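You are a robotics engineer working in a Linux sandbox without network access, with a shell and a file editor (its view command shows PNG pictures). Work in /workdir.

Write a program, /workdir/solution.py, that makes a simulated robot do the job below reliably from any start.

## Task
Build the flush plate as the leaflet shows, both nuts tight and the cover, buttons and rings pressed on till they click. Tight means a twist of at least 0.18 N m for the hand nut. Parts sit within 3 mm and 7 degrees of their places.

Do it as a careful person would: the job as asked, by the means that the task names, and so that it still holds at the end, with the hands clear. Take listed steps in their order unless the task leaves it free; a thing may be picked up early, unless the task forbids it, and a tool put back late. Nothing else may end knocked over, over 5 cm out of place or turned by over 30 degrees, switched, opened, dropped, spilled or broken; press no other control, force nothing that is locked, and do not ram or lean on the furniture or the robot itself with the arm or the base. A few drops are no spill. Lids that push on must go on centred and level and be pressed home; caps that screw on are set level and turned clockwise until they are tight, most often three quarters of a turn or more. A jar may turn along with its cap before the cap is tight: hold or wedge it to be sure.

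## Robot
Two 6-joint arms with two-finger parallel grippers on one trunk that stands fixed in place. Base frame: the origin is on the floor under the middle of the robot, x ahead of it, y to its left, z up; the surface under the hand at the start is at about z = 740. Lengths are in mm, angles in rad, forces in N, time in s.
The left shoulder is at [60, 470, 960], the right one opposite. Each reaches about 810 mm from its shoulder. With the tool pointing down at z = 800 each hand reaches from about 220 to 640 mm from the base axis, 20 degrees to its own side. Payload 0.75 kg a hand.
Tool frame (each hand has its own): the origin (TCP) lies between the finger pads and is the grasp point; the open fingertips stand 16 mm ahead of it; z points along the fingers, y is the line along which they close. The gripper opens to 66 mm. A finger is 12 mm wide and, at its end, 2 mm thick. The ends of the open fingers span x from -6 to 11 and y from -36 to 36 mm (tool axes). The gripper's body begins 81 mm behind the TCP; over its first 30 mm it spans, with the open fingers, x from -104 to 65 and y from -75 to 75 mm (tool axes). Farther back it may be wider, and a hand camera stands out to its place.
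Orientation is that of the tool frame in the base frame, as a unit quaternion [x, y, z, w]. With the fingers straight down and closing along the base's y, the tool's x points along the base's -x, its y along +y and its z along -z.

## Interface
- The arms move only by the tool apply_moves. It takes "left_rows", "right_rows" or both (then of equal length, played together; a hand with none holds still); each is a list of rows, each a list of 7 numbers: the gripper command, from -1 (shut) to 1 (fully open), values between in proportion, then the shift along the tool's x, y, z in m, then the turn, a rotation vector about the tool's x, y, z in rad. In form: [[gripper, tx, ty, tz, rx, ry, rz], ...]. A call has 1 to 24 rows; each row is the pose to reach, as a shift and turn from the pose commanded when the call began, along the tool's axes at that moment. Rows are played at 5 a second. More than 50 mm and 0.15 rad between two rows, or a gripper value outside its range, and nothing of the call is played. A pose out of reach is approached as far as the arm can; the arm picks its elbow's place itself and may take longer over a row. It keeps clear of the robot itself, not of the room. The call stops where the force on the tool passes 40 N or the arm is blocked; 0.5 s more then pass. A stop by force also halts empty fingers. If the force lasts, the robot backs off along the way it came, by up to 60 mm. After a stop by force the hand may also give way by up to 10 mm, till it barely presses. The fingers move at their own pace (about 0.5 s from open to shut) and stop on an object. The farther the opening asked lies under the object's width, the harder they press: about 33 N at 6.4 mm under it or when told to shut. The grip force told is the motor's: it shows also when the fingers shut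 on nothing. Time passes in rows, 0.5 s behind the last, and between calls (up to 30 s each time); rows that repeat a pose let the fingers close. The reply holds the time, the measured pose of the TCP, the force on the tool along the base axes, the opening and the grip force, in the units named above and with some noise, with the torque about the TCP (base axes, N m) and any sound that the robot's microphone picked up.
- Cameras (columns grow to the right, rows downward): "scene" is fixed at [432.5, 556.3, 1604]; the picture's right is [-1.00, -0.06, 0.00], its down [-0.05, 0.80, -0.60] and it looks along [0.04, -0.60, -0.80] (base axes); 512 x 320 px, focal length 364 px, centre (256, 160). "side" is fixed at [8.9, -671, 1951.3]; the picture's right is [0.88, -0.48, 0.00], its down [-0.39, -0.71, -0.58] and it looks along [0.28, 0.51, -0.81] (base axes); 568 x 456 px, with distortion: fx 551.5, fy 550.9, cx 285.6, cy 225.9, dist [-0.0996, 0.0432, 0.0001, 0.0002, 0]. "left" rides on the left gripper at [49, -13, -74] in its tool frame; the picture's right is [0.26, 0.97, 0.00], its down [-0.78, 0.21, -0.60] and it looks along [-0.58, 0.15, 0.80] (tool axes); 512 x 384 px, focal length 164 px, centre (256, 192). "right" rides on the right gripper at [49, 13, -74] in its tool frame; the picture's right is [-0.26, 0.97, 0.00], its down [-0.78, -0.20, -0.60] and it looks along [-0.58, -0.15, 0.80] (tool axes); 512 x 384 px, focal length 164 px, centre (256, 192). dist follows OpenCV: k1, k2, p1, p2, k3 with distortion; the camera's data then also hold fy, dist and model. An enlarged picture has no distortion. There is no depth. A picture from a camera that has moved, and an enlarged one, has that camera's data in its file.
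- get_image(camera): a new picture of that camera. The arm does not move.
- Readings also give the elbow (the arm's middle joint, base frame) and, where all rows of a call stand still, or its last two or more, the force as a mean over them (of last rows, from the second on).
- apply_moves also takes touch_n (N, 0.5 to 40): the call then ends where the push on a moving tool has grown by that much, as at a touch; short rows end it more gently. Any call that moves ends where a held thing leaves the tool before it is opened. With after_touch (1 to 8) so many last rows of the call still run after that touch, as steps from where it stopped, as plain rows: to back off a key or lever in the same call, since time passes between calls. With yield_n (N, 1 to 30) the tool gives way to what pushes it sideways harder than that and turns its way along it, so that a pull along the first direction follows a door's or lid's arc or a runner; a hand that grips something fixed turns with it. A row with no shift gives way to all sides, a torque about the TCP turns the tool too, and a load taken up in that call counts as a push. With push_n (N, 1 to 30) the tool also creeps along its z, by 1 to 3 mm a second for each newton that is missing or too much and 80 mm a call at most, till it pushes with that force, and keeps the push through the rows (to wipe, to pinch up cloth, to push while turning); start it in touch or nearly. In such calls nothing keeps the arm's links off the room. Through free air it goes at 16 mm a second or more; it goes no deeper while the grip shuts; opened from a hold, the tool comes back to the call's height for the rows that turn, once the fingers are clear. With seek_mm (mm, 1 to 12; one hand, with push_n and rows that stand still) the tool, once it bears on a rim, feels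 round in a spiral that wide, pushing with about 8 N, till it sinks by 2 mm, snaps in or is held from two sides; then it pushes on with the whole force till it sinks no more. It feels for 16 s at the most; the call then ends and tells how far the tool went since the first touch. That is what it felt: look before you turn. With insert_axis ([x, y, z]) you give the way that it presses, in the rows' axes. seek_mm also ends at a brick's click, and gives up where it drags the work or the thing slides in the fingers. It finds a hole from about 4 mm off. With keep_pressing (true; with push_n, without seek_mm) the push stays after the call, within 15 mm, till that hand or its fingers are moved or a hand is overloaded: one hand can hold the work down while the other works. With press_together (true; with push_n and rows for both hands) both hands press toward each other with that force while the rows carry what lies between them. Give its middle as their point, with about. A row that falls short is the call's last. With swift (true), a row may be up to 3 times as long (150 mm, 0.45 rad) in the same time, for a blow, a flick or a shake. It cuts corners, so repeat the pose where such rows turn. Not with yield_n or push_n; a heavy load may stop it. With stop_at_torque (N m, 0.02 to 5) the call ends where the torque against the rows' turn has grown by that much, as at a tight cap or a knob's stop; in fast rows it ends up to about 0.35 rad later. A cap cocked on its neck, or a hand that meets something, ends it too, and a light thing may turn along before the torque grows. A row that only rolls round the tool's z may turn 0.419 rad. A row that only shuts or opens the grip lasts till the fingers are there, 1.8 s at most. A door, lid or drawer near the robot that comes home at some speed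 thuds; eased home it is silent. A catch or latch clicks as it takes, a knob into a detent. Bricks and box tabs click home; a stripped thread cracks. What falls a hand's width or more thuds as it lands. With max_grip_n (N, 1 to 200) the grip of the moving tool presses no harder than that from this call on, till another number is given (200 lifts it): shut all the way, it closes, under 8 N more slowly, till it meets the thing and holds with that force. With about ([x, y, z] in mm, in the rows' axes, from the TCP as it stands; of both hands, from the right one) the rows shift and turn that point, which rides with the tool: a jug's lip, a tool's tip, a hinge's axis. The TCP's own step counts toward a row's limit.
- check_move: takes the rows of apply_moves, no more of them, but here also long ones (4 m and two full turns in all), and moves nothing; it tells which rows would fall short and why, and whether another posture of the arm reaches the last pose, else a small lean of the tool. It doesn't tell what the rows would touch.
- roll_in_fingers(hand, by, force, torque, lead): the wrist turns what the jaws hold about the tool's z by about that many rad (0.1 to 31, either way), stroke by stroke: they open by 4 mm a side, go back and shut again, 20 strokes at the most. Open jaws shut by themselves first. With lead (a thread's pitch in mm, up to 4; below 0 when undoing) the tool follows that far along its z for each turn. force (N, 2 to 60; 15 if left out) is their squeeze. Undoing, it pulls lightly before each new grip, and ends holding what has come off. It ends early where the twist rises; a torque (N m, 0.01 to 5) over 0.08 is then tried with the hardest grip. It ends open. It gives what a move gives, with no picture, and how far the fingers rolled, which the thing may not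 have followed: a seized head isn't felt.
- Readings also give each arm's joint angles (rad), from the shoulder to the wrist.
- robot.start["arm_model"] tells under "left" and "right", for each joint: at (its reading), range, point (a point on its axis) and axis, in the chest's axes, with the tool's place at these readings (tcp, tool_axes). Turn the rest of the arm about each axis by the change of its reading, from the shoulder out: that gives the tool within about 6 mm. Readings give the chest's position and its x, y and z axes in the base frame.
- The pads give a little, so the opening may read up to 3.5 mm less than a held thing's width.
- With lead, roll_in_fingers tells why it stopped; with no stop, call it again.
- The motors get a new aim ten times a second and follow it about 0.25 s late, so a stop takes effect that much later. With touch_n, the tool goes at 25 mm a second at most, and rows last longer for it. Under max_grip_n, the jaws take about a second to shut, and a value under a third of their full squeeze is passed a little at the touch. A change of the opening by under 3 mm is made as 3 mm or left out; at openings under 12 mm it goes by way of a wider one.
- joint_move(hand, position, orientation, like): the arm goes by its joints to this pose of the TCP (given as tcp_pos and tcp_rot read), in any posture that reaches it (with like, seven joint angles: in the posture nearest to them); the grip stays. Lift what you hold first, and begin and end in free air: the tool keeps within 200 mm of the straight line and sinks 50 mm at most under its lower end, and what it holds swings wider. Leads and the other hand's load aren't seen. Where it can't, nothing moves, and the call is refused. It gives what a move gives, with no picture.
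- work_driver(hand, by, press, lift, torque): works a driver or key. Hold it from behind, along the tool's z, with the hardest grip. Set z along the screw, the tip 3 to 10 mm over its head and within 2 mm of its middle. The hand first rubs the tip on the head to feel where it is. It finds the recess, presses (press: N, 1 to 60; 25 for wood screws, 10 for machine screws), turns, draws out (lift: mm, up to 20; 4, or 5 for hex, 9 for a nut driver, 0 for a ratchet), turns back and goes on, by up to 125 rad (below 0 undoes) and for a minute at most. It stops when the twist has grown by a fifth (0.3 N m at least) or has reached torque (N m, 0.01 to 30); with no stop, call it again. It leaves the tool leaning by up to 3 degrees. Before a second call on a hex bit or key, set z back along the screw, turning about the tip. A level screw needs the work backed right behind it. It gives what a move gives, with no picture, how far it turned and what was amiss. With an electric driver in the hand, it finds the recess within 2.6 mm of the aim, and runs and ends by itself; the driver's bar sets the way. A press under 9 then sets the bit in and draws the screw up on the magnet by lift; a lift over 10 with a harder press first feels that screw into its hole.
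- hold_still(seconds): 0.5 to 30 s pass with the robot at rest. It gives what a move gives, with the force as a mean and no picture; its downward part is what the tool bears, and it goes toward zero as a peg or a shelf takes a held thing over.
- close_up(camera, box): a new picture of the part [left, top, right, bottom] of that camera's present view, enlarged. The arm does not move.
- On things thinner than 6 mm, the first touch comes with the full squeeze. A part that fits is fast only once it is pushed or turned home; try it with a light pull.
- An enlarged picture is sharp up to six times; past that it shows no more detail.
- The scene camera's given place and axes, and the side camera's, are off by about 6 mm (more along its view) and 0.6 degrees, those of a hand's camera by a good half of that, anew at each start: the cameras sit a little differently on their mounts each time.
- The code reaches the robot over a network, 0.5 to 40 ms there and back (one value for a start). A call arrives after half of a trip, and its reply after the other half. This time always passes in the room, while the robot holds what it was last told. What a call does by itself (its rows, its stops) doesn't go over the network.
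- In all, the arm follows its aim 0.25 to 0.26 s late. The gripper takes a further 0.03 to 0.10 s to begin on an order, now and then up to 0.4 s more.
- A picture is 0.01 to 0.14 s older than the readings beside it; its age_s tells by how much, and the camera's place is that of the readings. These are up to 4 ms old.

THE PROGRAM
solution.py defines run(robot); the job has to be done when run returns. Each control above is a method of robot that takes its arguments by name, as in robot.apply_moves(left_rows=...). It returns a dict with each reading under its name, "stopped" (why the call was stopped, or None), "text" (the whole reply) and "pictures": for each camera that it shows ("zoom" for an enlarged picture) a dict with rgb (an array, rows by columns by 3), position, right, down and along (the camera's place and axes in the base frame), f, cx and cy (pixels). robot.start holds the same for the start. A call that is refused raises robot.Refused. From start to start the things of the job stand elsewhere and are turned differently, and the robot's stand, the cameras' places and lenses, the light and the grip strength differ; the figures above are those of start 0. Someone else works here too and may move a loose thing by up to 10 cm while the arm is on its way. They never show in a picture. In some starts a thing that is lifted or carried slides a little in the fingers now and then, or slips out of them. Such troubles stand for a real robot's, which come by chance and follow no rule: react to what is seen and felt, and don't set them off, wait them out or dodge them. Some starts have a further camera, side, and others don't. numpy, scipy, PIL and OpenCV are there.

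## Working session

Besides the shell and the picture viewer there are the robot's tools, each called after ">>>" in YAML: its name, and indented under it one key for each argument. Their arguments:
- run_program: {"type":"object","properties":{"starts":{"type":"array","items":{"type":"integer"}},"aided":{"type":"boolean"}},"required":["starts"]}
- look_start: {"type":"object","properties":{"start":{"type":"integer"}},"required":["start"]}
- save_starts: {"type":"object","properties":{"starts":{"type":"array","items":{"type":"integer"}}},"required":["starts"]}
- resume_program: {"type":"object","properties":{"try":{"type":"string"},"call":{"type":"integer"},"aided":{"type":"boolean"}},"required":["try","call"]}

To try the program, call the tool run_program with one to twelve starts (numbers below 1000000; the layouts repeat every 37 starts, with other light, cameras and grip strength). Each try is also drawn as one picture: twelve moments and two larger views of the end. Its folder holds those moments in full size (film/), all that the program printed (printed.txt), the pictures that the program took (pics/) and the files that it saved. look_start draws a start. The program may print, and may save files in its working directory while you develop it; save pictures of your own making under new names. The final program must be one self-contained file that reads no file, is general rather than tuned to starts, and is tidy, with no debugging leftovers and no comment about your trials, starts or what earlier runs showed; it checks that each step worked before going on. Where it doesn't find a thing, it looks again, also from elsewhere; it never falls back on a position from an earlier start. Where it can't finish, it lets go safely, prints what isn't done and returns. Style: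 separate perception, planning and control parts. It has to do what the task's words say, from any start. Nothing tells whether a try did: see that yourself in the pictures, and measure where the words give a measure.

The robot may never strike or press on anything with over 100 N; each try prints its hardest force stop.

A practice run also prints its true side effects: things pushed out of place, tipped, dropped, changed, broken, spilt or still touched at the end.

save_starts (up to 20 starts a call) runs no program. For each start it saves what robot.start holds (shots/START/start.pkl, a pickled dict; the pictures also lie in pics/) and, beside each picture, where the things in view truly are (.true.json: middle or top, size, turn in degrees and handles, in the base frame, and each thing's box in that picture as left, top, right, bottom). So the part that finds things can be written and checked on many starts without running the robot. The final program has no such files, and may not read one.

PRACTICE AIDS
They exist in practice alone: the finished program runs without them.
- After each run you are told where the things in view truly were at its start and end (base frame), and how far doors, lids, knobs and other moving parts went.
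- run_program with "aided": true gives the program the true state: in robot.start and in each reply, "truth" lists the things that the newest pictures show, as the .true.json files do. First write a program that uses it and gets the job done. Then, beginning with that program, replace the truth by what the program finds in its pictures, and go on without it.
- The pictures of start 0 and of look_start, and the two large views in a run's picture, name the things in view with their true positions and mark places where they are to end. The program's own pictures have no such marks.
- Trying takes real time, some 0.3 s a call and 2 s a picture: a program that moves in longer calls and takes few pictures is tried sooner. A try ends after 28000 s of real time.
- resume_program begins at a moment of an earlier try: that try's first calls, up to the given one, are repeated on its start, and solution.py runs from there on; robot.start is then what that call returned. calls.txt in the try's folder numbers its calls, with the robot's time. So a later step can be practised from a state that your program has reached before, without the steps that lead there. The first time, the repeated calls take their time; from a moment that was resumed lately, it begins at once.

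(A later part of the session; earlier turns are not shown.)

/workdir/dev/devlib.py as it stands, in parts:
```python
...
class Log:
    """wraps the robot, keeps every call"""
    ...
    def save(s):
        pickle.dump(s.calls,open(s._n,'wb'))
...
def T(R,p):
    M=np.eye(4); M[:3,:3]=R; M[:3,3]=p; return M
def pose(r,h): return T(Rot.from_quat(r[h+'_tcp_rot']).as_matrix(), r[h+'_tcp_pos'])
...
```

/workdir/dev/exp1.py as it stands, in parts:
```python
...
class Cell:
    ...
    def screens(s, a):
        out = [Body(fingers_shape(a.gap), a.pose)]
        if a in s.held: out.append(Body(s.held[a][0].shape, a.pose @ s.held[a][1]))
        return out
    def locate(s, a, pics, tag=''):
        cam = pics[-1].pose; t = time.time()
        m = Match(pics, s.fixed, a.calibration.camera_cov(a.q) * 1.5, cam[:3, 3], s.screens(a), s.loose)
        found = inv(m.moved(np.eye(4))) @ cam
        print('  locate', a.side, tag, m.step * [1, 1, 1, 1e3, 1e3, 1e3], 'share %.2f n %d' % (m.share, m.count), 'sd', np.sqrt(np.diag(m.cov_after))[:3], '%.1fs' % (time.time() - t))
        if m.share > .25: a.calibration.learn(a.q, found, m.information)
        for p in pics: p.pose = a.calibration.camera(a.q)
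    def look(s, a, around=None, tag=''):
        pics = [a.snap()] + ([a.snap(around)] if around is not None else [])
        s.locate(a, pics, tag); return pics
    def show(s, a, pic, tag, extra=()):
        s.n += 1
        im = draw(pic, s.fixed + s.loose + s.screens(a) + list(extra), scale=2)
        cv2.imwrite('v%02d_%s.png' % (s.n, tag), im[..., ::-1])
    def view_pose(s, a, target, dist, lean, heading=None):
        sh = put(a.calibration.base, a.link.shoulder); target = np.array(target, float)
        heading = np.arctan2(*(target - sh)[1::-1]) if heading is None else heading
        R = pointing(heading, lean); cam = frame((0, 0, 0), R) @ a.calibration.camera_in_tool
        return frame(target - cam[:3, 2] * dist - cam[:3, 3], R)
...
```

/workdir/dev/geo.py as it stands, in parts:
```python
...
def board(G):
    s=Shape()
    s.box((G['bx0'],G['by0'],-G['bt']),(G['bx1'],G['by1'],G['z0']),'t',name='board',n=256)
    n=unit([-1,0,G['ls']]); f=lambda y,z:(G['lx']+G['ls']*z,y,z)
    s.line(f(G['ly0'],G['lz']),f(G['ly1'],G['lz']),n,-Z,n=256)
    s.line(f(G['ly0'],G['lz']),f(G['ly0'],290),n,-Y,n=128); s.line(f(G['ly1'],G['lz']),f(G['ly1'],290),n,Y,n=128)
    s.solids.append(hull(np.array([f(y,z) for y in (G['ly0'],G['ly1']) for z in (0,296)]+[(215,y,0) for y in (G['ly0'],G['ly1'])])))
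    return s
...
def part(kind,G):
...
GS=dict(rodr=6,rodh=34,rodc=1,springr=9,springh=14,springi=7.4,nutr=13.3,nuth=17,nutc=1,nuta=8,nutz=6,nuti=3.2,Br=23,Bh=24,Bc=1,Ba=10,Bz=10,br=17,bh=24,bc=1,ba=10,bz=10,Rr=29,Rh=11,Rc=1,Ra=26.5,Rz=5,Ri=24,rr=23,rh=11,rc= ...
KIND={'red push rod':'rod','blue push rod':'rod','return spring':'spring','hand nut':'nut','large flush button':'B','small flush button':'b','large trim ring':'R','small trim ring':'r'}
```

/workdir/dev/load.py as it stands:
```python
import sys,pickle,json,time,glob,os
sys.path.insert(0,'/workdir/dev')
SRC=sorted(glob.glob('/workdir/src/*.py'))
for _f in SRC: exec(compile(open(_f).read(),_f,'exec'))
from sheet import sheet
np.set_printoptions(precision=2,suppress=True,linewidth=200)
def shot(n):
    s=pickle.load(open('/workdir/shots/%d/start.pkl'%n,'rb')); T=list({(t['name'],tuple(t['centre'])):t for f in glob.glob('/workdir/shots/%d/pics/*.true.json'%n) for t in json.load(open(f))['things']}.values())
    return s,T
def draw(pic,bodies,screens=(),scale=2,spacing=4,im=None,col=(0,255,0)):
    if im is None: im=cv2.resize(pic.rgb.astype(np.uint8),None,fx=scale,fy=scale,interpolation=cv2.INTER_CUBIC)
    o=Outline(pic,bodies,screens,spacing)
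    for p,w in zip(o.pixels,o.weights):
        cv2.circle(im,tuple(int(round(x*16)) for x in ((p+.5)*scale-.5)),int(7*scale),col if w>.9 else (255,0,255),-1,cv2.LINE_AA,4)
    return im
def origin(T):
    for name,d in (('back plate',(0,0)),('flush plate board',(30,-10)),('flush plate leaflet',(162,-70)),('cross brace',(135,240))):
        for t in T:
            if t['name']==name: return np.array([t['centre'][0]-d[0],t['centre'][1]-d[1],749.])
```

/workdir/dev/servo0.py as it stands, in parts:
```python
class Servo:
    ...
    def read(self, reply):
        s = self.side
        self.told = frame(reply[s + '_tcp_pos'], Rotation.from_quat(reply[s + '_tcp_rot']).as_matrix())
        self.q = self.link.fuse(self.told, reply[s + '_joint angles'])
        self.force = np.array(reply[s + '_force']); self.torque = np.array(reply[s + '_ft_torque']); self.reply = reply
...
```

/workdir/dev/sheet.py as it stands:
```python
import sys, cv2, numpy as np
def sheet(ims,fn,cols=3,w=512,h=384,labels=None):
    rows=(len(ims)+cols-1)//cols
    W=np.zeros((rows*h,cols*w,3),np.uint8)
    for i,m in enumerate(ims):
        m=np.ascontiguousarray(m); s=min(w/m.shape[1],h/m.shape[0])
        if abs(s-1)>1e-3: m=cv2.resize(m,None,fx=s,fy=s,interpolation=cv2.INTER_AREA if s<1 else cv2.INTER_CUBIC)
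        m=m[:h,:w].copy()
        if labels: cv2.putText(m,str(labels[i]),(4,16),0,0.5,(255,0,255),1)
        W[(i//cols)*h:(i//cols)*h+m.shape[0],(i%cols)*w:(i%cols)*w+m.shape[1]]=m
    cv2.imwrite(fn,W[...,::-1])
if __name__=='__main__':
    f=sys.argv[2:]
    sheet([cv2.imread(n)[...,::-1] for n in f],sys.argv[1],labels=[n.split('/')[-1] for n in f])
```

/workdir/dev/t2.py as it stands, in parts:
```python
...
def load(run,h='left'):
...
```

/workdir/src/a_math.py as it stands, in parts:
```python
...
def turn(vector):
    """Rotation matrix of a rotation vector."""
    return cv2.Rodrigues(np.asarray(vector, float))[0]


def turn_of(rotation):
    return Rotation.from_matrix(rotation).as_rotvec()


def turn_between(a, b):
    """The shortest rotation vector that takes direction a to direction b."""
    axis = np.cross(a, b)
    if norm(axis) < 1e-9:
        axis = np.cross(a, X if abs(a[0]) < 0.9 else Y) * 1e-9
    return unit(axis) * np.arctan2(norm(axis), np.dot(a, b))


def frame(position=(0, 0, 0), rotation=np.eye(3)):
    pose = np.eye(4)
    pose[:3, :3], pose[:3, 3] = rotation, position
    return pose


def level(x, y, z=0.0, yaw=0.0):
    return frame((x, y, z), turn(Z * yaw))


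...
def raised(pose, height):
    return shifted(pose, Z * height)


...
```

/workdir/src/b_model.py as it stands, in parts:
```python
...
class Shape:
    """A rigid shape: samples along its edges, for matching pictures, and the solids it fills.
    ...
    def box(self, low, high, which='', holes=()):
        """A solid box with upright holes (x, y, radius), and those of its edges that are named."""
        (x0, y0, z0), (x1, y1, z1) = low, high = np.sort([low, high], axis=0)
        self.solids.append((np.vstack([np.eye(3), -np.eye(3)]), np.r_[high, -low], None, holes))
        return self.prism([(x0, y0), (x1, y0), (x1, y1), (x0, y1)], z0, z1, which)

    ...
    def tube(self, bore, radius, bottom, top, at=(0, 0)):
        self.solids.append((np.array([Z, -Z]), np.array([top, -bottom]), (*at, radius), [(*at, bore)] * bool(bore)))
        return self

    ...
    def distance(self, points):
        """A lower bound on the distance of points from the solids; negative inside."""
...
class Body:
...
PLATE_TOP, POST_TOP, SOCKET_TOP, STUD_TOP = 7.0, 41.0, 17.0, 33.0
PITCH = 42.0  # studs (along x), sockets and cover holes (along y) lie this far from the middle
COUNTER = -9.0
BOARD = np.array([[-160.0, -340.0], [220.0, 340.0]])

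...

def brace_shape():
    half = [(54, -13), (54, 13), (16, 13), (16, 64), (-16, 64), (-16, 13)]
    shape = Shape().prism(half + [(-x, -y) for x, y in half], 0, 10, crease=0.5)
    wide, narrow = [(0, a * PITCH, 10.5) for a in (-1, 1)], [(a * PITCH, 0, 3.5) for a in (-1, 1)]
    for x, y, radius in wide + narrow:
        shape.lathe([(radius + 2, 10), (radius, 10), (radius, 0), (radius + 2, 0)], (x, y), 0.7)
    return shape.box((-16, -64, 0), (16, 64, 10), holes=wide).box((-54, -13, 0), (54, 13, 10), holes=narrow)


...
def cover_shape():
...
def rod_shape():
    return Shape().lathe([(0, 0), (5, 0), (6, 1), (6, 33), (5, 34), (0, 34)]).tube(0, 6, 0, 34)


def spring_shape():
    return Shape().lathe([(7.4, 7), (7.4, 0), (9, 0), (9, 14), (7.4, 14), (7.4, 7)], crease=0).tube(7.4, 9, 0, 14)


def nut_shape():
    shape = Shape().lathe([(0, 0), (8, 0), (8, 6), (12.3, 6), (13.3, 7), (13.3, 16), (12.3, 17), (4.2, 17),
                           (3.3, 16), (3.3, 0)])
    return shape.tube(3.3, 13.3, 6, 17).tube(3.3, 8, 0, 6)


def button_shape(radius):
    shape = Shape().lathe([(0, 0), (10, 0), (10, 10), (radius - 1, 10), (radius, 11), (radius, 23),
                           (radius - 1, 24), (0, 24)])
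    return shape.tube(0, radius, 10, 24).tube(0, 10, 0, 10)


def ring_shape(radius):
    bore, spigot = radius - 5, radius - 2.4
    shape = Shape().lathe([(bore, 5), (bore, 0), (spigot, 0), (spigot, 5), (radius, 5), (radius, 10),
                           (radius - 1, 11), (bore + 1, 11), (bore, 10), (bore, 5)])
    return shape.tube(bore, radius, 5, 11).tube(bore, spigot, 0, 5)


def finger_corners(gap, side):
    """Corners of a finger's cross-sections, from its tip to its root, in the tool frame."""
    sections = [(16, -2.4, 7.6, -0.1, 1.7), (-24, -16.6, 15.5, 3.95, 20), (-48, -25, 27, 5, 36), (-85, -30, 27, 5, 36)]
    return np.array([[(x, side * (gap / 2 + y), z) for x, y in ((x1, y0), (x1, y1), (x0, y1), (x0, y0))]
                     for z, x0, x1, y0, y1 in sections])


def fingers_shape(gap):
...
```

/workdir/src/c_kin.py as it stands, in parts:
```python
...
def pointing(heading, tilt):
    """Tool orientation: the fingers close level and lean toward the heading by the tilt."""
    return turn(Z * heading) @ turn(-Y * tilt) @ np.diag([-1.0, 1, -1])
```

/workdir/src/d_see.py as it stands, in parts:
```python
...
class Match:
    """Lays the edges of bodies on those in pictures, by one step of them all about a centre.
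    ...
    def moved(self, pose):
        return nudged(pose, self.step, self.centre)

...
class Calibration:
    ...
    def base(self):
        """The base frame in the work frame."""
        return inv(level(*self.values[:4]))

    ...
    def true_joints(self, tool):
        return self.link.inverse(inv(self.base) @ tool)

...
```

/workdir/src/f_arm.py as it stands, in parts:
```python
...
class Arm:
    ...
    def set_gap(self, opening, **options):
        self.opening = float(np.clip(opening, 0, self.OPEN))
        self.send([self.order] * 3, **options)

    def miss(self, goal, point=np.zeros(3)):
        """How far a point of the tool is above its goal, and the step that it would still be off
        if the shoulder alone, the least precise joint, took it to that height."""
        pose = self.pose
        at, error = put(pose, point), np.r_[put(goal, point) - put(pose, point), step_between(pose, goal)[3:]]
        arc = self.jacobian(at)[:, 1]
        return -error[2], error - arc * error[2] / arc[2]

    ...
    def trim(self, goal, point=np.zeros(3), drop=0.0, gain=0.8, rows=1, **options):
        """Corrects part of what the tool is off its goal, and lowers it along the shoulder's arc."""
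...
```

View /tmp/s.png

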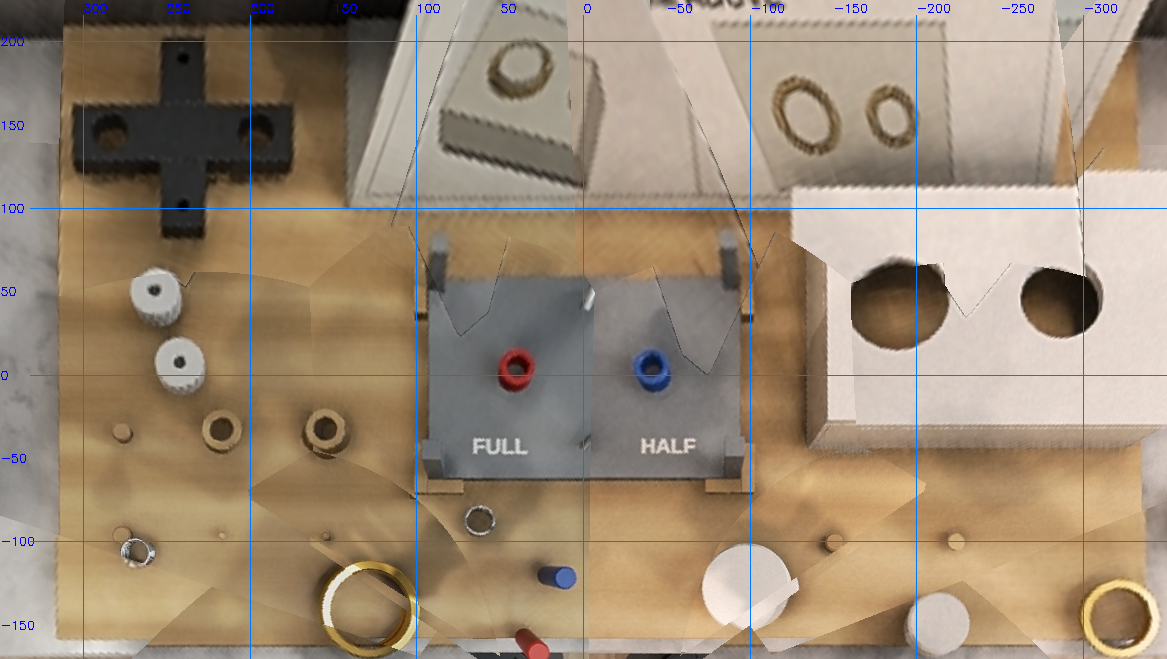

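```bash
cd /workdir; python3 - <<'E'
s=open('src/b_model.py').read()
s=s.replace("[220.0, 340.0]","[220.0, 320.0]")
s=s.replace('''def brace_shape():''','''def fixtures_shape():
    """The wooden holders on the board."""
    shape = Shape()
    for a in (-1, 1):
        for b in (-1, 1):
            shape.box((a * 33, b * 72, 0), (a * 71, b * 103, 8))
        shape.box((117, 240 + a * 17, 0), (153, 240 + a * 27, 10))
    for x, y, radius in ((-35, 155, 12), (-35, 217, 12), (-35, 277, 6), (-97, 277, 6), (-97, 217, 3), (-97, 155, 3),
                         (-100, -151, 5.5), (-100, -224, 5.5)):
        shape.tube(0, radius, 0, 10, (x, y))
    return shape


def room_shape():
    """The counter, the wall and the row of toiletries beside the board."""
    shape = Shape().box((-175, -1200, -100), (230, 1200, COUNTER)).box((220, -1200, -100), (400, 1200, 900))
    return shape.box((-116, -420, COUNTER), (30, -372, 14)).box((55, -420, COUNTER), (112, -372, 65))


def brace_shape():''')
s+='''

def box_points(low, high, spacing):
    grid = np.meshgrid(*[np.linspace(a, b, int((b - a) / spacing) + 2) for a, b in zip(low, high)])
    points = np.stack(grid, -1).reshape(-1, 3)
    return points[(np.isclose(points, low) | np.isclose(points, high)).any(1)]


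HAND_POINTS = np.vstack([box_points((-32, -77, -100), (32, 77, -66), 12), box_points((30, -30, -105), (66, 30, -70), 12),
                         box_points((-116, -24, -140), (-40, 24, -92), 16), box_points((-40, -36, -235), (36, 36, -100), 24)])


def tool_points(gap):
    """Points on the hand and on its fingers, in the tool frame."""
    points = [HAND_POINTS]
    for side in (-1, 1):
        corners = finger_corners(gap, side)
        for lower, upper, rings in zip(corners, corners[1:3], (10, 4)):
            for along in np.arange(rings) / rings:
                ring = lower + (upper - lower) * along
                points += [ring + (np.roll(ring, 1, 0) - ring) * k / 3 for k in range(3)]
    return np.vstack(points)


class Kind:
    """What is known of a kind of part.

    `pinches` are the places where it can be taken: x, y, the heading along the pads, the width
    between them and a cost. The fingertips reach down to the height `tips` on it. `spins` are the
    turns about its axis that leave it alike."""

    def __init__(self, shape, radius, height, tips, pinches=None, spins=None):
        self.shape, self.radius, self.height, self.tips = shape, radius, height, tips
        self.round = pinches is None
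        self.pinches = pinches or [(0, 0, 0, 2 * radius, 0)]
        self.spins = spins or np.arange(24) * np.pi / 12


def both_ways(pinches):
    return [(x, y, heading + back, width, cost) for x, y, heading, width, cost in pinches for back in (0, np.pi)]


BRACE = Kind(brace_shape(), 66, 10, 1.5, spins=[0, np.pi], pinches=both_ways(
    [(-x, 0, 0, 26, x / 60) for x in (27, 36, 46)] + [(0, y, np.pi / 2, 32, y / 60) for y in (26, 42, 56)]))
COVER = Kind(cover_shape(), 118, 37, 25, spins=[0], pinches=both_ways(
    [(0, -3, 0, 37, 0), (0, -80.5, 0, 36, 1.5), (0, 83.5, 0, 30, 1.5),
     (-43, -PITCH, np.pi / 2, 45, 2), (-46, PITCH, np.pi / 2, 39, 2)]))
NUT = Kind(nut_shape(), 13.3, 17, 4)
ROD = Kind(rod_shape(), 6, 34, 17)
SPRING = Kind(spring_shape(), 9, 14, 2.5)
LARGE_BUTTON, SMALL_BUTTON = [Kind(button_shape(radius), radius, 24, 13) for radius in (23, 17)]
LARGE_RING, SMALL_RING = [Kind(ring_shape(radius), radius, 11, 2) for radius in (29, 23)]


class Part(Body):
    """A loose part: where it is believed to be, and where it belongs."""

    def __init__(self, name, kind, seat, entry):
        super().__init__(kind.shape)
        self.name, self.kind, self.seat = name, kind, seat
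        self.entry = raised(seat, entry - seat[2, 3])  # where it first meets what takes it
        self.pose = None

    def corners(self, pose=None):
        reach = self.kind.radius * (1 if self.kind.round else 0.8)
        return put(self.pose if pose is None else pose,
                   [(x, y, z) for x in (-reach, reach) for y in (-reach, reach) for z in (0, self.kind.height)])


def parts_list():
    """The parts in the leaflet's order."""
    return [Part('cross brace', BRACE, level(0, 0, PLATE_TOP), STUD_TOP),
            Part('far hand nut', NUT, level(PITCH, 0, 17), STUD_TOP),
            Part('near hand nut', NUT, level(-PITCH, 0, 17), STUD_TOP),
            Part('red push rod', ROD, level(0, PITCH, PLATE_TOP), SOCKET_TOP),
            Part('blue push rod', ROD, level(0, -PITCH, PLATE_TOP), SOCKET_TOP),
            Part('spring on the red rod', SPRING, level(0, PITCH, SOCKET_TOP), 41),
            Part('spring on the blue rod', SPRING, level(0, -PITCH, SOCKET_TOP), 41),
            Part('cover plate', COVER, level(0, 0, 8), POST_TOP),
            Part('large flush button', LARGE_BUTTON, level(0, PITCH, 31), 41),
            Part('small flush button', SMALL_BUTTON, level(0, -PITCH, 31), 41),
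            Part('large trim ring', LARGE_RING, level(0, PITCH, 40), 55),
            Part('small trim ring', SMALL_RING, level(0, -PITCH, 40), 55)]
'''
open('src/b_model.py','w').write(s)
E
cat > src/e_plan.py <<'E'


# ======================================================================================
# Planning
# ======================================================================================

PINCH = np.array([2.6, 0, 10])  # the middle of the pads' ends, in the tool frame
LONGEST_STRETCH = 596.0


class Grip:
    """A way to hold a part: the tool's pose in the part's frame, and the width between the pads."""

    def __init__(self, kind, pinch, tilt):
        x, y, heading, self.width, cost = pinch
        rotation = pointing(heading, tilt)
        height = kind.tips + 6 * np.cos(tilt) + 5 * abs(np.sin(tilt))
        self.tool = frame((x, y, height) - rotation @ PINCH, rotation)
        self.tilt, self.cost = tilt, cost + 2.5 * tilt ** 2
        self.opening = min(self.width + 14, 66)


def grips(kind):
    return [Grip(kind, pinch, tilt) for pinch in kind.pinches for tilt in np.radians(np.arange(-10, 51, 5))]


def clearance(points, bodies):
    """For each point, its least distance from the bodies."""
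    return np.min([body.shape.distance(put(inv(body.pose), points)) for body in bodies], axis=0)


def room_for_tool(poses, gap, bodies):
    """The least room that the hand has at these poses, after an allowance that grows up the hand."""
    local = tool_points(gap)
    allowance = 0.07 * norm(local - PINCH, axis=1).clip(10, 150) - 0.7
    points = np.vstack([put(pose, local) for pose in poses])
    return (clearance(points, bodies).reshape(len(poses), -1) - allowance).min()


def strain(calibration, tool, force=0.0):
    """How hard it is for an arm to work at a pose, pressing down; infinite where it cannot."""
    link = calibration.link
    stretch = link.stretch(inv(calibration.base) @ tool)
    if not 200 < stretch < LONGEST_STRETCH:
        return np.inf
    q = calibration.true_joints(tool) - calibration.values[4:10]
    q[1] += 0.0055 * force
    if (q < link.low + 0.06).any() or (q > link.high - 0.03).any() or abs(q[3]) > 1.5 or q[4] < 0.25:
        return np.inf
    return (max(stretch - 545, 0) / 42) ** 2 + 0.15 * q[3] ** 2 + 0.12 * q[5] ** 2


def best_tool(calibration, tools, gap, bodies, limit=np.inf, force=0.0):
    """The cost and the best of some tool poses, each of which is to be reached from above."""
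    best = limit, None
    for cost, k in sorted((strain(calibration, tool, force), k) for k, tool in enumerate(tools)):
        if cost >= best[0]:
            break
        room = room_for_tool([raised(tools[k], height) for height in (0, 12, 30)], gap, bodies)
        cost += 2 * max(0, 1 - room / 2) ** 2
        if room > 0 and cost < best[0]:
            best = cost, tools[k]
    return best if best[1] is not None else (np.inf, None)


def spun(kind, pose, tool_in_part):
    """The tool poses for all the turns of a part that come to the same."""
    return [pose @ level(0, 0, 0, spin) @ tool_in_part for spin in kind.spins]


class Move:
    """One arm takes a part with a grip and sets it down elsewhere."""

    def __init__(self, arm, grip, take, cost):
        self.arm, self.grip, self.take, self.cost = arm, grip, take, cost


def plan_move(arms, kind, source, target, bodies):
    """The best move of a part from one pose to another, or None."""
    options = []
    for arm in arms:
        for grip in grips(kind):
            ends = [spun(kind, pose, grip.tool) for pose in (source, target)]
            least = grip.cost + sum(min(strain(arm.calibration, tool) for tool in tools) for tools in ends)
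            options.append((least, len(options), arm, grip, ends))
    best = None
    for least, _, arm, grip, (takes, sets) in sorted(options):
        if least >= (best.cost if best else np.inf):
            break
        take_cost, take = best_tool(arm.calibration, takes, grip.opening, bodies)
        if take is not None:
            cost = grip.cost + take_cost + best_tool(arm.calibration, sets, grip.width + 8, bodies)[0]
            if cost < (best.cost if best else np.inf):
                best = Move(arm, grip, take, cost)
    return best
E
cat > dev/exp2.py <<'E'
TRUTH={'cross brace':'cross brace','far hand nut':'hand nut','near hand nut':'hand nut','spring on the red rod':'return spring','spring on the blue rod':'return spring'}
def from_truth(parts,T):
    o=origin(T); T=list(T)
    for p in parts:
        c=[t for t in T if t['name']==TRUTH.get(p.name,p.name)]
        if not c: print('no truth for',p.name); continue
        t=c[0]; T.remove(t)
        p.pose=level(t['centre'][0]-o[0],t['centre'][1]-o[1],t['foot_top_z'][0]-749,0 if p.kind.round else np.radians(t['yaw']+90))
def tell(r,name):
    for t in r.get('truth',[]):
        if t['name']==name: print('     truth',name,t['centre'],t['yaw'],t['tilt'],t['foot_top_z'])
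class Job(Cell):
    def __init__(s,robot,T):
        s.parts=parts_list(); from_truth(s.parts,T); s.P={p.name:p for p in s.parts}
        s.extra=[Body(fixtures_shape()),Body(room_shape())]
        super().__init__(robot); s.loose=[p for p in s.parts if p.pose is not None]
    def bodies(s,but=None): return s.fixed+s.extra+[p for p in s.loose if p is not but]
    def park(s,a):
        sg=1 if a is s.L else -1
        a.go(raised(a.pose,max(0,110-a.pose[2,3])),inv(a.calibration.base.copy()) is None or a.calibration.base@frame((300,330*sg,980),pointing(-sg*.5,.1)))
    def survey(s):
        for a,sg in ((s.L,1),(s.R,-1)):
            for tgt,d,lean in (((-60,60*sg,0),300,-.2),((-40,230*sg,0),300,-.35),((0,30*sg,0),200,.3)):
                a.go(s.view_pose(a,tgt,d,lean),rest=1); s.look(a)
            s.park(a)
    def see_part(s,a,p,sd=3,tag=''):
        pics=s.look(a,p.corners(),tag)
        m=Match(pics[1:],[p],np.diag([sd,sd,.4,.002,.002,1e-4 if p.kind.round else .03])**2,p.pose[:3,3],[b for b in s.fixed+s.loose if b is not p]+s.screens(a))
        p.pose=m.moved(p.pose); print('  part',p.name,m.step*[1,1,1,1e3,1e3,1e3],'share %.2f n %d'%(m.share,m.count),p.pose[:3,3]); s.show(a,pics[1],'part')
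    def see_held(s,a,sd=(1.5,.5,1.5,.02,.05,.02),extra=None,tag=''):
        p,hold=s.held[a]; c=p.corners(a.pose@hold)
        pics=s.look(a,c if extra is None else np.vstack([c,extra]),tag); tool=a.pose; b=Body(p.shape,tool@hold); A=np.kron(np.eye(2),tool[:3,:3])
        m=Match(pics[1:],[b],A@np.diag(sd)**2@A.T,put(tool,PINCH),s.fixed+s.loose+[Body(fingers_shape(a.gap),tool)])
        s.held[a]=(p,inv(tool)@m.moved(b.pose)); P=m.moved(b.pose)
        print('  held',p.name,A.T@m.step*[1,1,1,1e3,1e3,1e3],'share %.2f n %d'%(m.share,m.count),'sd',np.sqrt(np.diag(m.cov_after))[:3],'at',P[:3,3],'rot',turn_of(P[:3,:3])*1e3); s.show(a,pics[1],'held')
    def line_up(s,a,goal,point,hover=6,tol=.5,tries=8):
        for k in range(tries):
            h,e=a.miss(goal,point); print('    up h %.1f'%h,e*[1,1,1,1e3,1e3,1e3])
            if norm(e[:2])<tol and abs(e[5])<max(.004,tol*.008) and h<hover+5 and h>1: return True
            a.trim(goal,point,drop=h-hover if (h>hover+3 or h<2) else 0,rows=2)
    def lower(s,a,goal,point,tol=1.):
        for k in range(6):
            h,e=a.miss(goal,point); print('    low h %.1f'%h,e*[1,1,1,1e3,1e3,1e3])
            if h<tol: break
            a.trim(goal,point,drop=max(h*.7,h-1.5),gain=.5,rows=2)
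    def pick(s,p,move):
        a,g=move.arm,move.grip; rel=inv(p.pose)@move.take; a.opening=g.opening
        a.go(raised(move.take,70),raised(move.take,30),rest=1); s.see_part(a,p)
        take=p.pose@rel; a.go(raised(take,12),pace=6); s.line_up(a,take,PINCH,8,1.); s.lower(a,take,PINCH)
        a.set_gap(0); print('  gap',a.gap,a.squeeze,'want',g.width,'h',a.miss(take,PINCH))
        hold=inv(a.pose)@p.pose; c=put(hold,put(g.tool,PINCH) if not p.kind.round else (0,0,p.kind.tips+5)); hold[1,3]-=c[1]
        s.loose.remove(p); s.held[a]=(p,hold); s.see_held(a,tag='gripped')
        a.go(raised(a.pose,25),pace=8); s.see_held(a,tag='lifted'); tell(a.reply,TRUTH.get(p.name,p.name))
    def carry(s,a,target,above=12):
        p,hold=s.held[a]
        cost,tool=best_tool(a.calibration,spun(p.kind,target,inv(hold)),a.gap+8,s.bodies()); print('  set cost',cost)
        s.target=tool@hold; top=max(62,target[2,3]+above+10)
        a.go(raised(a.pose,top-(a.pose@hold)[2,3]),raised(tool,top-target[2,3])); a.go(raised(tool,above),pace=6,rest=1)
    def goal(s,a,z=0):
        p,hold=s.held[a]; T=s.target
        if p.kind.round:
            now=a.pose@hold; T=frame(T[:3,3],turn(turn_between(now[:3,2],Z))@now[:3,:3])
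        return raised(T,z)@inv(hold),hold[:3,3]
E
cat > solution.py <<'E'
exec(open('/workdir/dev/load.py').read()); exec(open('/workdir/dev/exp1.py').read()); exec(open('/workdir/dev/exp2.py').read())
from devlib import Log
def run(robot):
    R=Log(robot)
    try: main(R)
    finally: R.save()
def main(R):
    C=Job(R,R.start['truth']); C.survey()
    p=C.P['cross brace']; t=time.time()
    mv=plan_move(C.arms,p.kind,p.pose,p.seat,C.bodies(p)); a=mv.arm
    print(a.side,np.degrees(mv.grip.tilt),mv.grip.tool[:3,3],mv.cost,time.time()-t)
    C.pick(p,mv); C.carry(a,p.entry)
    C.see_held(a); g,pt=C.goal(a); C.line_up(a,g,pt); C.see_held(a); g,pt=C.goal(a); C.line_up(a,g,pt,tol=.4)
    for k in range(8):
        h,e=a.miss(g,pt); print('h %.1f'%h,e*[1,1,1,1e3,1e3,1e3],a.force); 
        a.trim(g,pt,drop=4,gain=0,rows=2)
        if k>=3 and h<-4: break
    C.see_held(a); tell(a.reply,p.name)
E
```

```text
(no output)
```

>>> run_program:
  starts: [6]
  aided: true

```text
start 6: the program ran to its end; ended at 57 s after 55 calls; force stops 0; side effects: flush bridge is still touched; picture: runs/014_start6/film.png
truly, at the start (base frame, mm): cross brace middle [607.0, 255.0, 764.0], turned -90.0 degrees; red push rod middle [313.0, 49.0, 766.0], turned 58.0 degrees; return spring middle [385.0, 78.0, 756.0], turned -31.0 degrees; blue push rod middle [352.0, 35.0, 766.0], turned -9.0 degrees; return spring middle [366.0, 282.0, 756.0], turned -24.0 degrees; hand nut middle [517.0, 270.0, 757.0], turned -91.0 degrees; large flush button middle [344.0, -87.0, 761.0], turned -8.0 degrees; hand nut middle [476.0, 256.0, 757.0], turned 4.0 degrees; small flush button middle [320.0, -193.0, 761.0], turned -84.0 degrees; cover plate middle [496.0, -219.0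, 767.0], turned -90.0 degrees; large trim ring middle [332.0, 143.0, 754.0], turned 99.0 degrees; small trim ring middle [326.0, -306.0, 754.0], turned 118.0 degrees; back plate middle [472.0, 15.0, 769.0], turned -90.0 degrees; flush plate board middle [502.0, 5.0, 749.0], turned -90.0 degrees; flush plate leaflet middle [634.0, -55.0, 897.0], turned -90.0 degrees; guest soap middle [385.0, -380.0, 751.0], turned -90.0 degrees
truly, at the end (base frame, mm): cross brace middle [471.0, 16.0, 777.0], turned -90.0 degrees; red push rod middle [313.0, 49.0, 766.0], turned 58.0 degrees; return spring middle [385.0, 78.0, 756.0], turned -31.0 degrees; blue push rod middle [352.0, 35.0, 766.0], turned -9.0 degrees; return spring middle [366.0, 282.0, 756.0], turned -24.0 degrees; hand nut middle [517.0, 270.0, 757.0], turned -91.0 degrees; large flush button middle [379.0, -1.0, 761.0], turned -8.0 degrees; hand nut middle [476.0, 256.0, 757.0], turned 4.0 degrees; small flush button middle [320.0, -193.0, 761.0], turned -84.0 degrees; cover plate middle [491.0, -222.0, 767.0], turned -88.0 degrees; large trim ring middle [332.0, 143.0, 754.0], turned 99.0 degrees; small trim ring middle [326.0, -306.0, 754.0], turned 118.0 degrees; back plate middle [472.0, 15.0, 769.0], turned -90.0 degrees; flush plate board middle [502.0, 5.0, 749.0], turned -90.0 degrees; guest soap middle [385.0, -380.0, 751.0], turned -90.0 degrees; flush plate leaflet middle [617.0, -170.0, 897.0], turned -83.0 degrees
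truly, parts that move: green guest tray left front ear turns from 90 (shut) to 0 (open) degrees: -0 at the start, -0 to -0 on the way, -0 at the end; green guest tray left inner wall turns from 90 (shut) to 0 (open) degrees: -0 at the start, -0 to -0 on the way, -0 at the end
799), array([-0.22, -0.43,  0.  , -0.01, -0.  ,  0.  ]))
  locate left gripped [-0.14  0.   -0.06  0.83  0.34  0.18] share 0.89 n 141 sd [0.28 0.6  0.14] 0.1s
  held cross brace [ 0.26  0.13  0.08  0.34 -3.9   3.61] share 0.85 n 341 sd [0.07 0.04 0.1 ] at [135.94 241.03   9.6 ] rot [ 1.26 -4.66 -4.93]
  locate left lifted [-0.   -0.2   0.14  0.45 -0.16  0.15] share 0.90 n 166 sd [0.26 0.57 0.14] 0.1s
  held cross brace [ 0.01 -0.03  0.01 -1.92 -0.7   0.49] share 0.81 n 342 sd [0.07 0.04 0.09] at [136.08 241.41  31.77] rot [ 6.25 -1.88 -2.3 ]
     truth cross brace [607.0, 255.0, 786.0] -90.0 0 [781.0, 792.0]
  set cost 0.4212023133323929
  locate left  [ 0.6   1.43 -0.69  1.94 -9.26 -0.17] share 0.74 n 748 sd [0.16 0.13 0.13] 0.1s
  held cross brace [-0.02  0.04  0.02 -0.37  2.49 -3.17] share 0.81 n 340 sd [0.07 0.04 0.1 ] at [ 0.3   1.38 47.62] rot [-7.86  8.64 13.56]
    up h 14.6 [  2.06  -4.55   0.   -11.35 -22.94 -13.56]
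    up h 4.2 [ -1.21  -2.64   0.    -6.59 -12.48 -10.81]
    up h 4.2 [  0.09  -1.04   0.    -9.85 -10.09  -0.33]
    up h 4.8 [-0.2   0.68  0.   -6.05 -8.84  0.34]
    up h 3.2 [-0.67  1.03  0.   -2.43 -5.34  3.45]
    up h 0.9 [-0.43  1.12 -0.   -0.37 -3.18  5.54]
    up h 1.1 [ 0.11  0.62  0.   -0.4  -3.7   3.8 ]
    up h 8.1 [-0.03  0.44  0.    3.42 -2.43 -6.76]
  locate left  [ 0.09  0.02 -0.27 -0.35 -1.27 -0.15] share 0.72 n 751 sd [0.12 0.12 0.11] 0.1s
  held cross brace [-0.01 -0.01  0.01 -0.11  0.59  0.37] share 0.81 n 340 sd [0.07 0.04 0.1 ] at [ 1.13 -2.48 39.78] rot [-16.01  -6.91  -0.29]
    up h 6.8 [0.   0.94 0.   7.12 0.36 0.29]
    up h 5.0 [ 0.   -1.12  0.    7.04 -2.81 -0.23]
    up h 6.7 [ 0.08 -1.78  0.    1.04 -4.32 -0.81]
    up h 6.8 [ 0.1  -1.7   0.    1.11 -4.28 -0.75]
    up h 9.4 [ 1.3  -0.17  0.   -1.35 -6.32  1.01]
    up h 7.2 [ 1.46 -0.19  0.   -5.86 -8.74 -0.61]
    up h 7.0 [ 0.17  1.    0.   -3.88 -6.22 -0.62]
    up h 6.1 [-0.57  1.2   0.   -1.11 -2.82  1.19]
h 5.1 [-1.02  1.17  0.    0.77 -0.5   0.91] [ 2.  -1.8  1.9]
h -0.7 [-1.11  0.73  0.    4.55 -4.13  0.29] [-3.8  5.5  2.4]
h -4.4 [-1.07  0.18  0.    2.7  -5.43 -0.73] [-3.2  3.2  1.7]
h -7.5 [-1.09  0.84  0.    4.78 -4.02  0.81] [-0.7  1.5  2. ]
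  locate left  [-0.1   0.36 -0.2   2.04  0.03  0.2 ] share 0.71 n 523 sd [0.1  0.15 0.09] 0.1s
  held cross brace [ 0.01  0.01 -0.07  0.99  1.    0.05] share 0.82 n 335 sd [0.07 0.04 0.1 ] at [-0.56  1.13 22.12] rot [ 8.84 11.72 -0.63]
     truth cross brace [471.0, 16.0, 777.0] -90.0 0 [771.0, 783.0]
```

```bash
cd /workdir; head -40 runs/014_start6/printed.txt; ls runs/014_start6
```

```text
left mount [-0.71  1.07 -6.56  0.44  2.05 -4.39] 0.92 122
  locate left  [ -4.59  -6.46  -3.48  22.18 -21.54   6.63] share 0.68 n 317 sd [0.93 0.5  0.83] 0.1s
right mount [ 0.18  1.48  1.48  2.26  2.3  -2.67] 0.96 112
  locate right  [ -5.46  -3.67   1.78  26.44   4.42 -49.65] share 0.62 n 278 sd [1.71 1.13 1.15] 0.1s
  locate left  [-0.38  0.13 -0.48 -5.51 -8.91 -0.71] share 0.65 n 337 sd [0.6  0.74 0.55] 0.1s
  locate left  [ 2.   -1.71 -0.48 -0.    0.41  1.53] share 0.76 n 211 sd [0.92 0.87 0.71] 0.1s
  locate left  [  0.79  -0.74  -0.13   3.56 -17.54   3.69] share 0.66 n 325 sd [0.24 0.23 0.27] 0.1s
  locate right  [-0.89  1.61 -1.45 -3.76 -0.2   0.37] share 0.58 n 358 sd [0.71 0.56 0.55] 0.1s
  locate right  [ 1.81  0.18 -0.35 -0.93 -8.65  3.15] share 0.72 n 196 sd [1.07 0.94 0.67] 0.1s
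  locate right  [-1.77  1.46  0.4   4.22 -8.35  1.76] share 0.67 n 323 sd [0.3  0.3  0.29] 0.1s
left 14.999999999999998 [-27.08   0.    18.92] 1.7391204429405756 0.27048206329345703
  locate left  [ 1.23 -1.24  1.67  3.35  8.29  4.53] share 0.93 n 195 sd [0.28 0.53 0.17] 0.1s
  part cross brace [ 0.82  0.73 -0.41  0.19 -0.46 -1.2 ] share 0.72 n 450 [135.82 240.73   9.59]
    up h 11.9 [  4.48  -1.2    0.    -6.52 -20.3    3.97]
    up h 4.6 [  2.72  -0.38   0.    -5.22 -15.55   5.19]
    up h 3.1 [ 0.44 -0.57  0.   -6.29 -6.32  2.89]
    low h 3.1 [ 0.44 -0.57  0.   -6.29 -6.32  2.89]
    low h 0.6 [-0.1  -0.44  0.   -6.16 -4.11  2.43]
  gap 25.1 32.7 want 26 h (np.float64(0.6383347164158799), array([-0.22, -0.43,  0.  , -0.01, -0.  ,  0.  ]))
  locate left gripped [-0.14  0.   -0.06  0.83  0.34  0.18] share 0.89 n 141 sd [0.28 0.6  0.14] 0.1s
  held cross brace [ 0.26  0.13  0.08  0.34 -3.9   3.61] share 0.85 n 341 sd [0.07 0.04 0.1 ] at [135.94 241.03   9.6 ] rot [ 1.26 -4.66 -4.93]
  locate left lifted [-0.   -0.2   0.14  0.45 -0.16  0.15] share 0.90 n 166 sd [0.26 0.57 0.14] 0.1s
  held cross brace [ 0.01 -0.03  0.01 -1.92 -0.7   0.49] share 0.81 n 342 sd [0.07 0.04 0.09] at [136.08 241.41  31.77] rot [ 6.25 -1.88 -2.3 ]
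     truth cross brace [607.0, 255.0, 786.0] -90.0 0 [781.0, 792.0]
  set cost 0.4212023133323929
  locate left  [ 0.6   1.43 -0.69  1.94 -9.26 -0.17] share 0.74 n 748 sd [0.16 0.13 0.13] 0.1s
  held cross brace [-0.02  0.04  0.02 -0.37  2.49 -3.17] share 0.81 n 340 sd [0.07 0.04 0.1 ] at [ 0.3   1.38 47.62] rot [-7.86  8.64 13.56]
    up h 14.6 [  2.06  -4.55   0.   -11.35 -22.94 -13.56]
    up h 4.2 [ -1.21  -2.64   0.    -6.59 -12.48 -10.81]
    up h 4.2 [  0.09  -1.04   0.    -9.85 -10.09  -0.33]
    up h 4.8 [-0.2   0.68  0.   -6.05 -8.84  0.34]
    up h 3.2 [-0.67  1.03  0.   -2.43 -5.34  3.45]
    up h 0.9 [-0.43  1.12 -0.   -0.37 -3.18  5.54]
    up h 1.1 [ 0.11  0.62  0.   -0.4  -3.7   3.8 ]
    up h 8.1 [-0.03  0.44  0.    3.42 -2.43 -6.76]
  locate left  [ 0.09  0.02 -0.27 -0.35 -1.27 -0.15] share 0.72 n 751 sd [0.12 0.12 0.11] 0.1s
  held cross brace [-0.01 -0.01  0.01 -0.11  0.59  0.37] share 0.81 n 340 sd [0.07 0.04 0.1 ] at [ 1.13 -2.48 39.78] rot [-16.01  -6.91  -0.29]
    up h 6.8 [0.   0.94 0.   7.12 0.36 0.29]
    up h 5.0 [ 0.   -1.12  0.    7.04 -2.81 -0.23]
    up h 6.7 [ 0.08 -1.78  0.    1.04 -4.32 -0.81]
calls.txt
film
film.png
log.pkl
pics
printed.txt
solution.py
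v01_part.png
v02_held.png
v03_held.png
v04_held.png
v05_held.png
v06_held.png
```

```bash
cd /workdir; ls; ls src dev runs; wc -l src/*.py dev/*.py
```

```text
dev
pics
runs
shots
solution.py
src
start0
dev:
__pycache__
devlib.py
exp1.py
exp2.py
fing.py
geo.py
load.py
replay.py
servo0.py
sheet.py
t1.py
t2.py
t3.py
t4.py
t5.py
vis.py

runs:
002_start0
003_start10
004_start2
005_start0
005_start6
006_start2
007_start0
007_start5
008_start5
010_start10
010_start6
011_start10
012_start10
013_start6
014_start6

src:
a_math.py
b_model.py
c_kin.py
d_see.py
e_plan.py
f_arm.py
   99 src/a_math.py
  326 src/b_model.py
   67 src/c_kin.py
  269 src/d_see.py
   95 src/e_plan.py
  127 src/f_arm.py
   47 dev/devlib.py
   39 dev/exp1.py
   63 dev/exp2.py
   20 dev/fing.py
   64 dev/geo.py
   19 dev/load.py
   32 dev/replay.py
   58 dev/servo0.py
   14 dev/sheet.py
   22 dev/t1.py
   22 dev/t2.py
    6 dev/t3.py
    9 dev/t4.py
   11 dev/t5.py
  243 dev/vis.py
 1652 total
```

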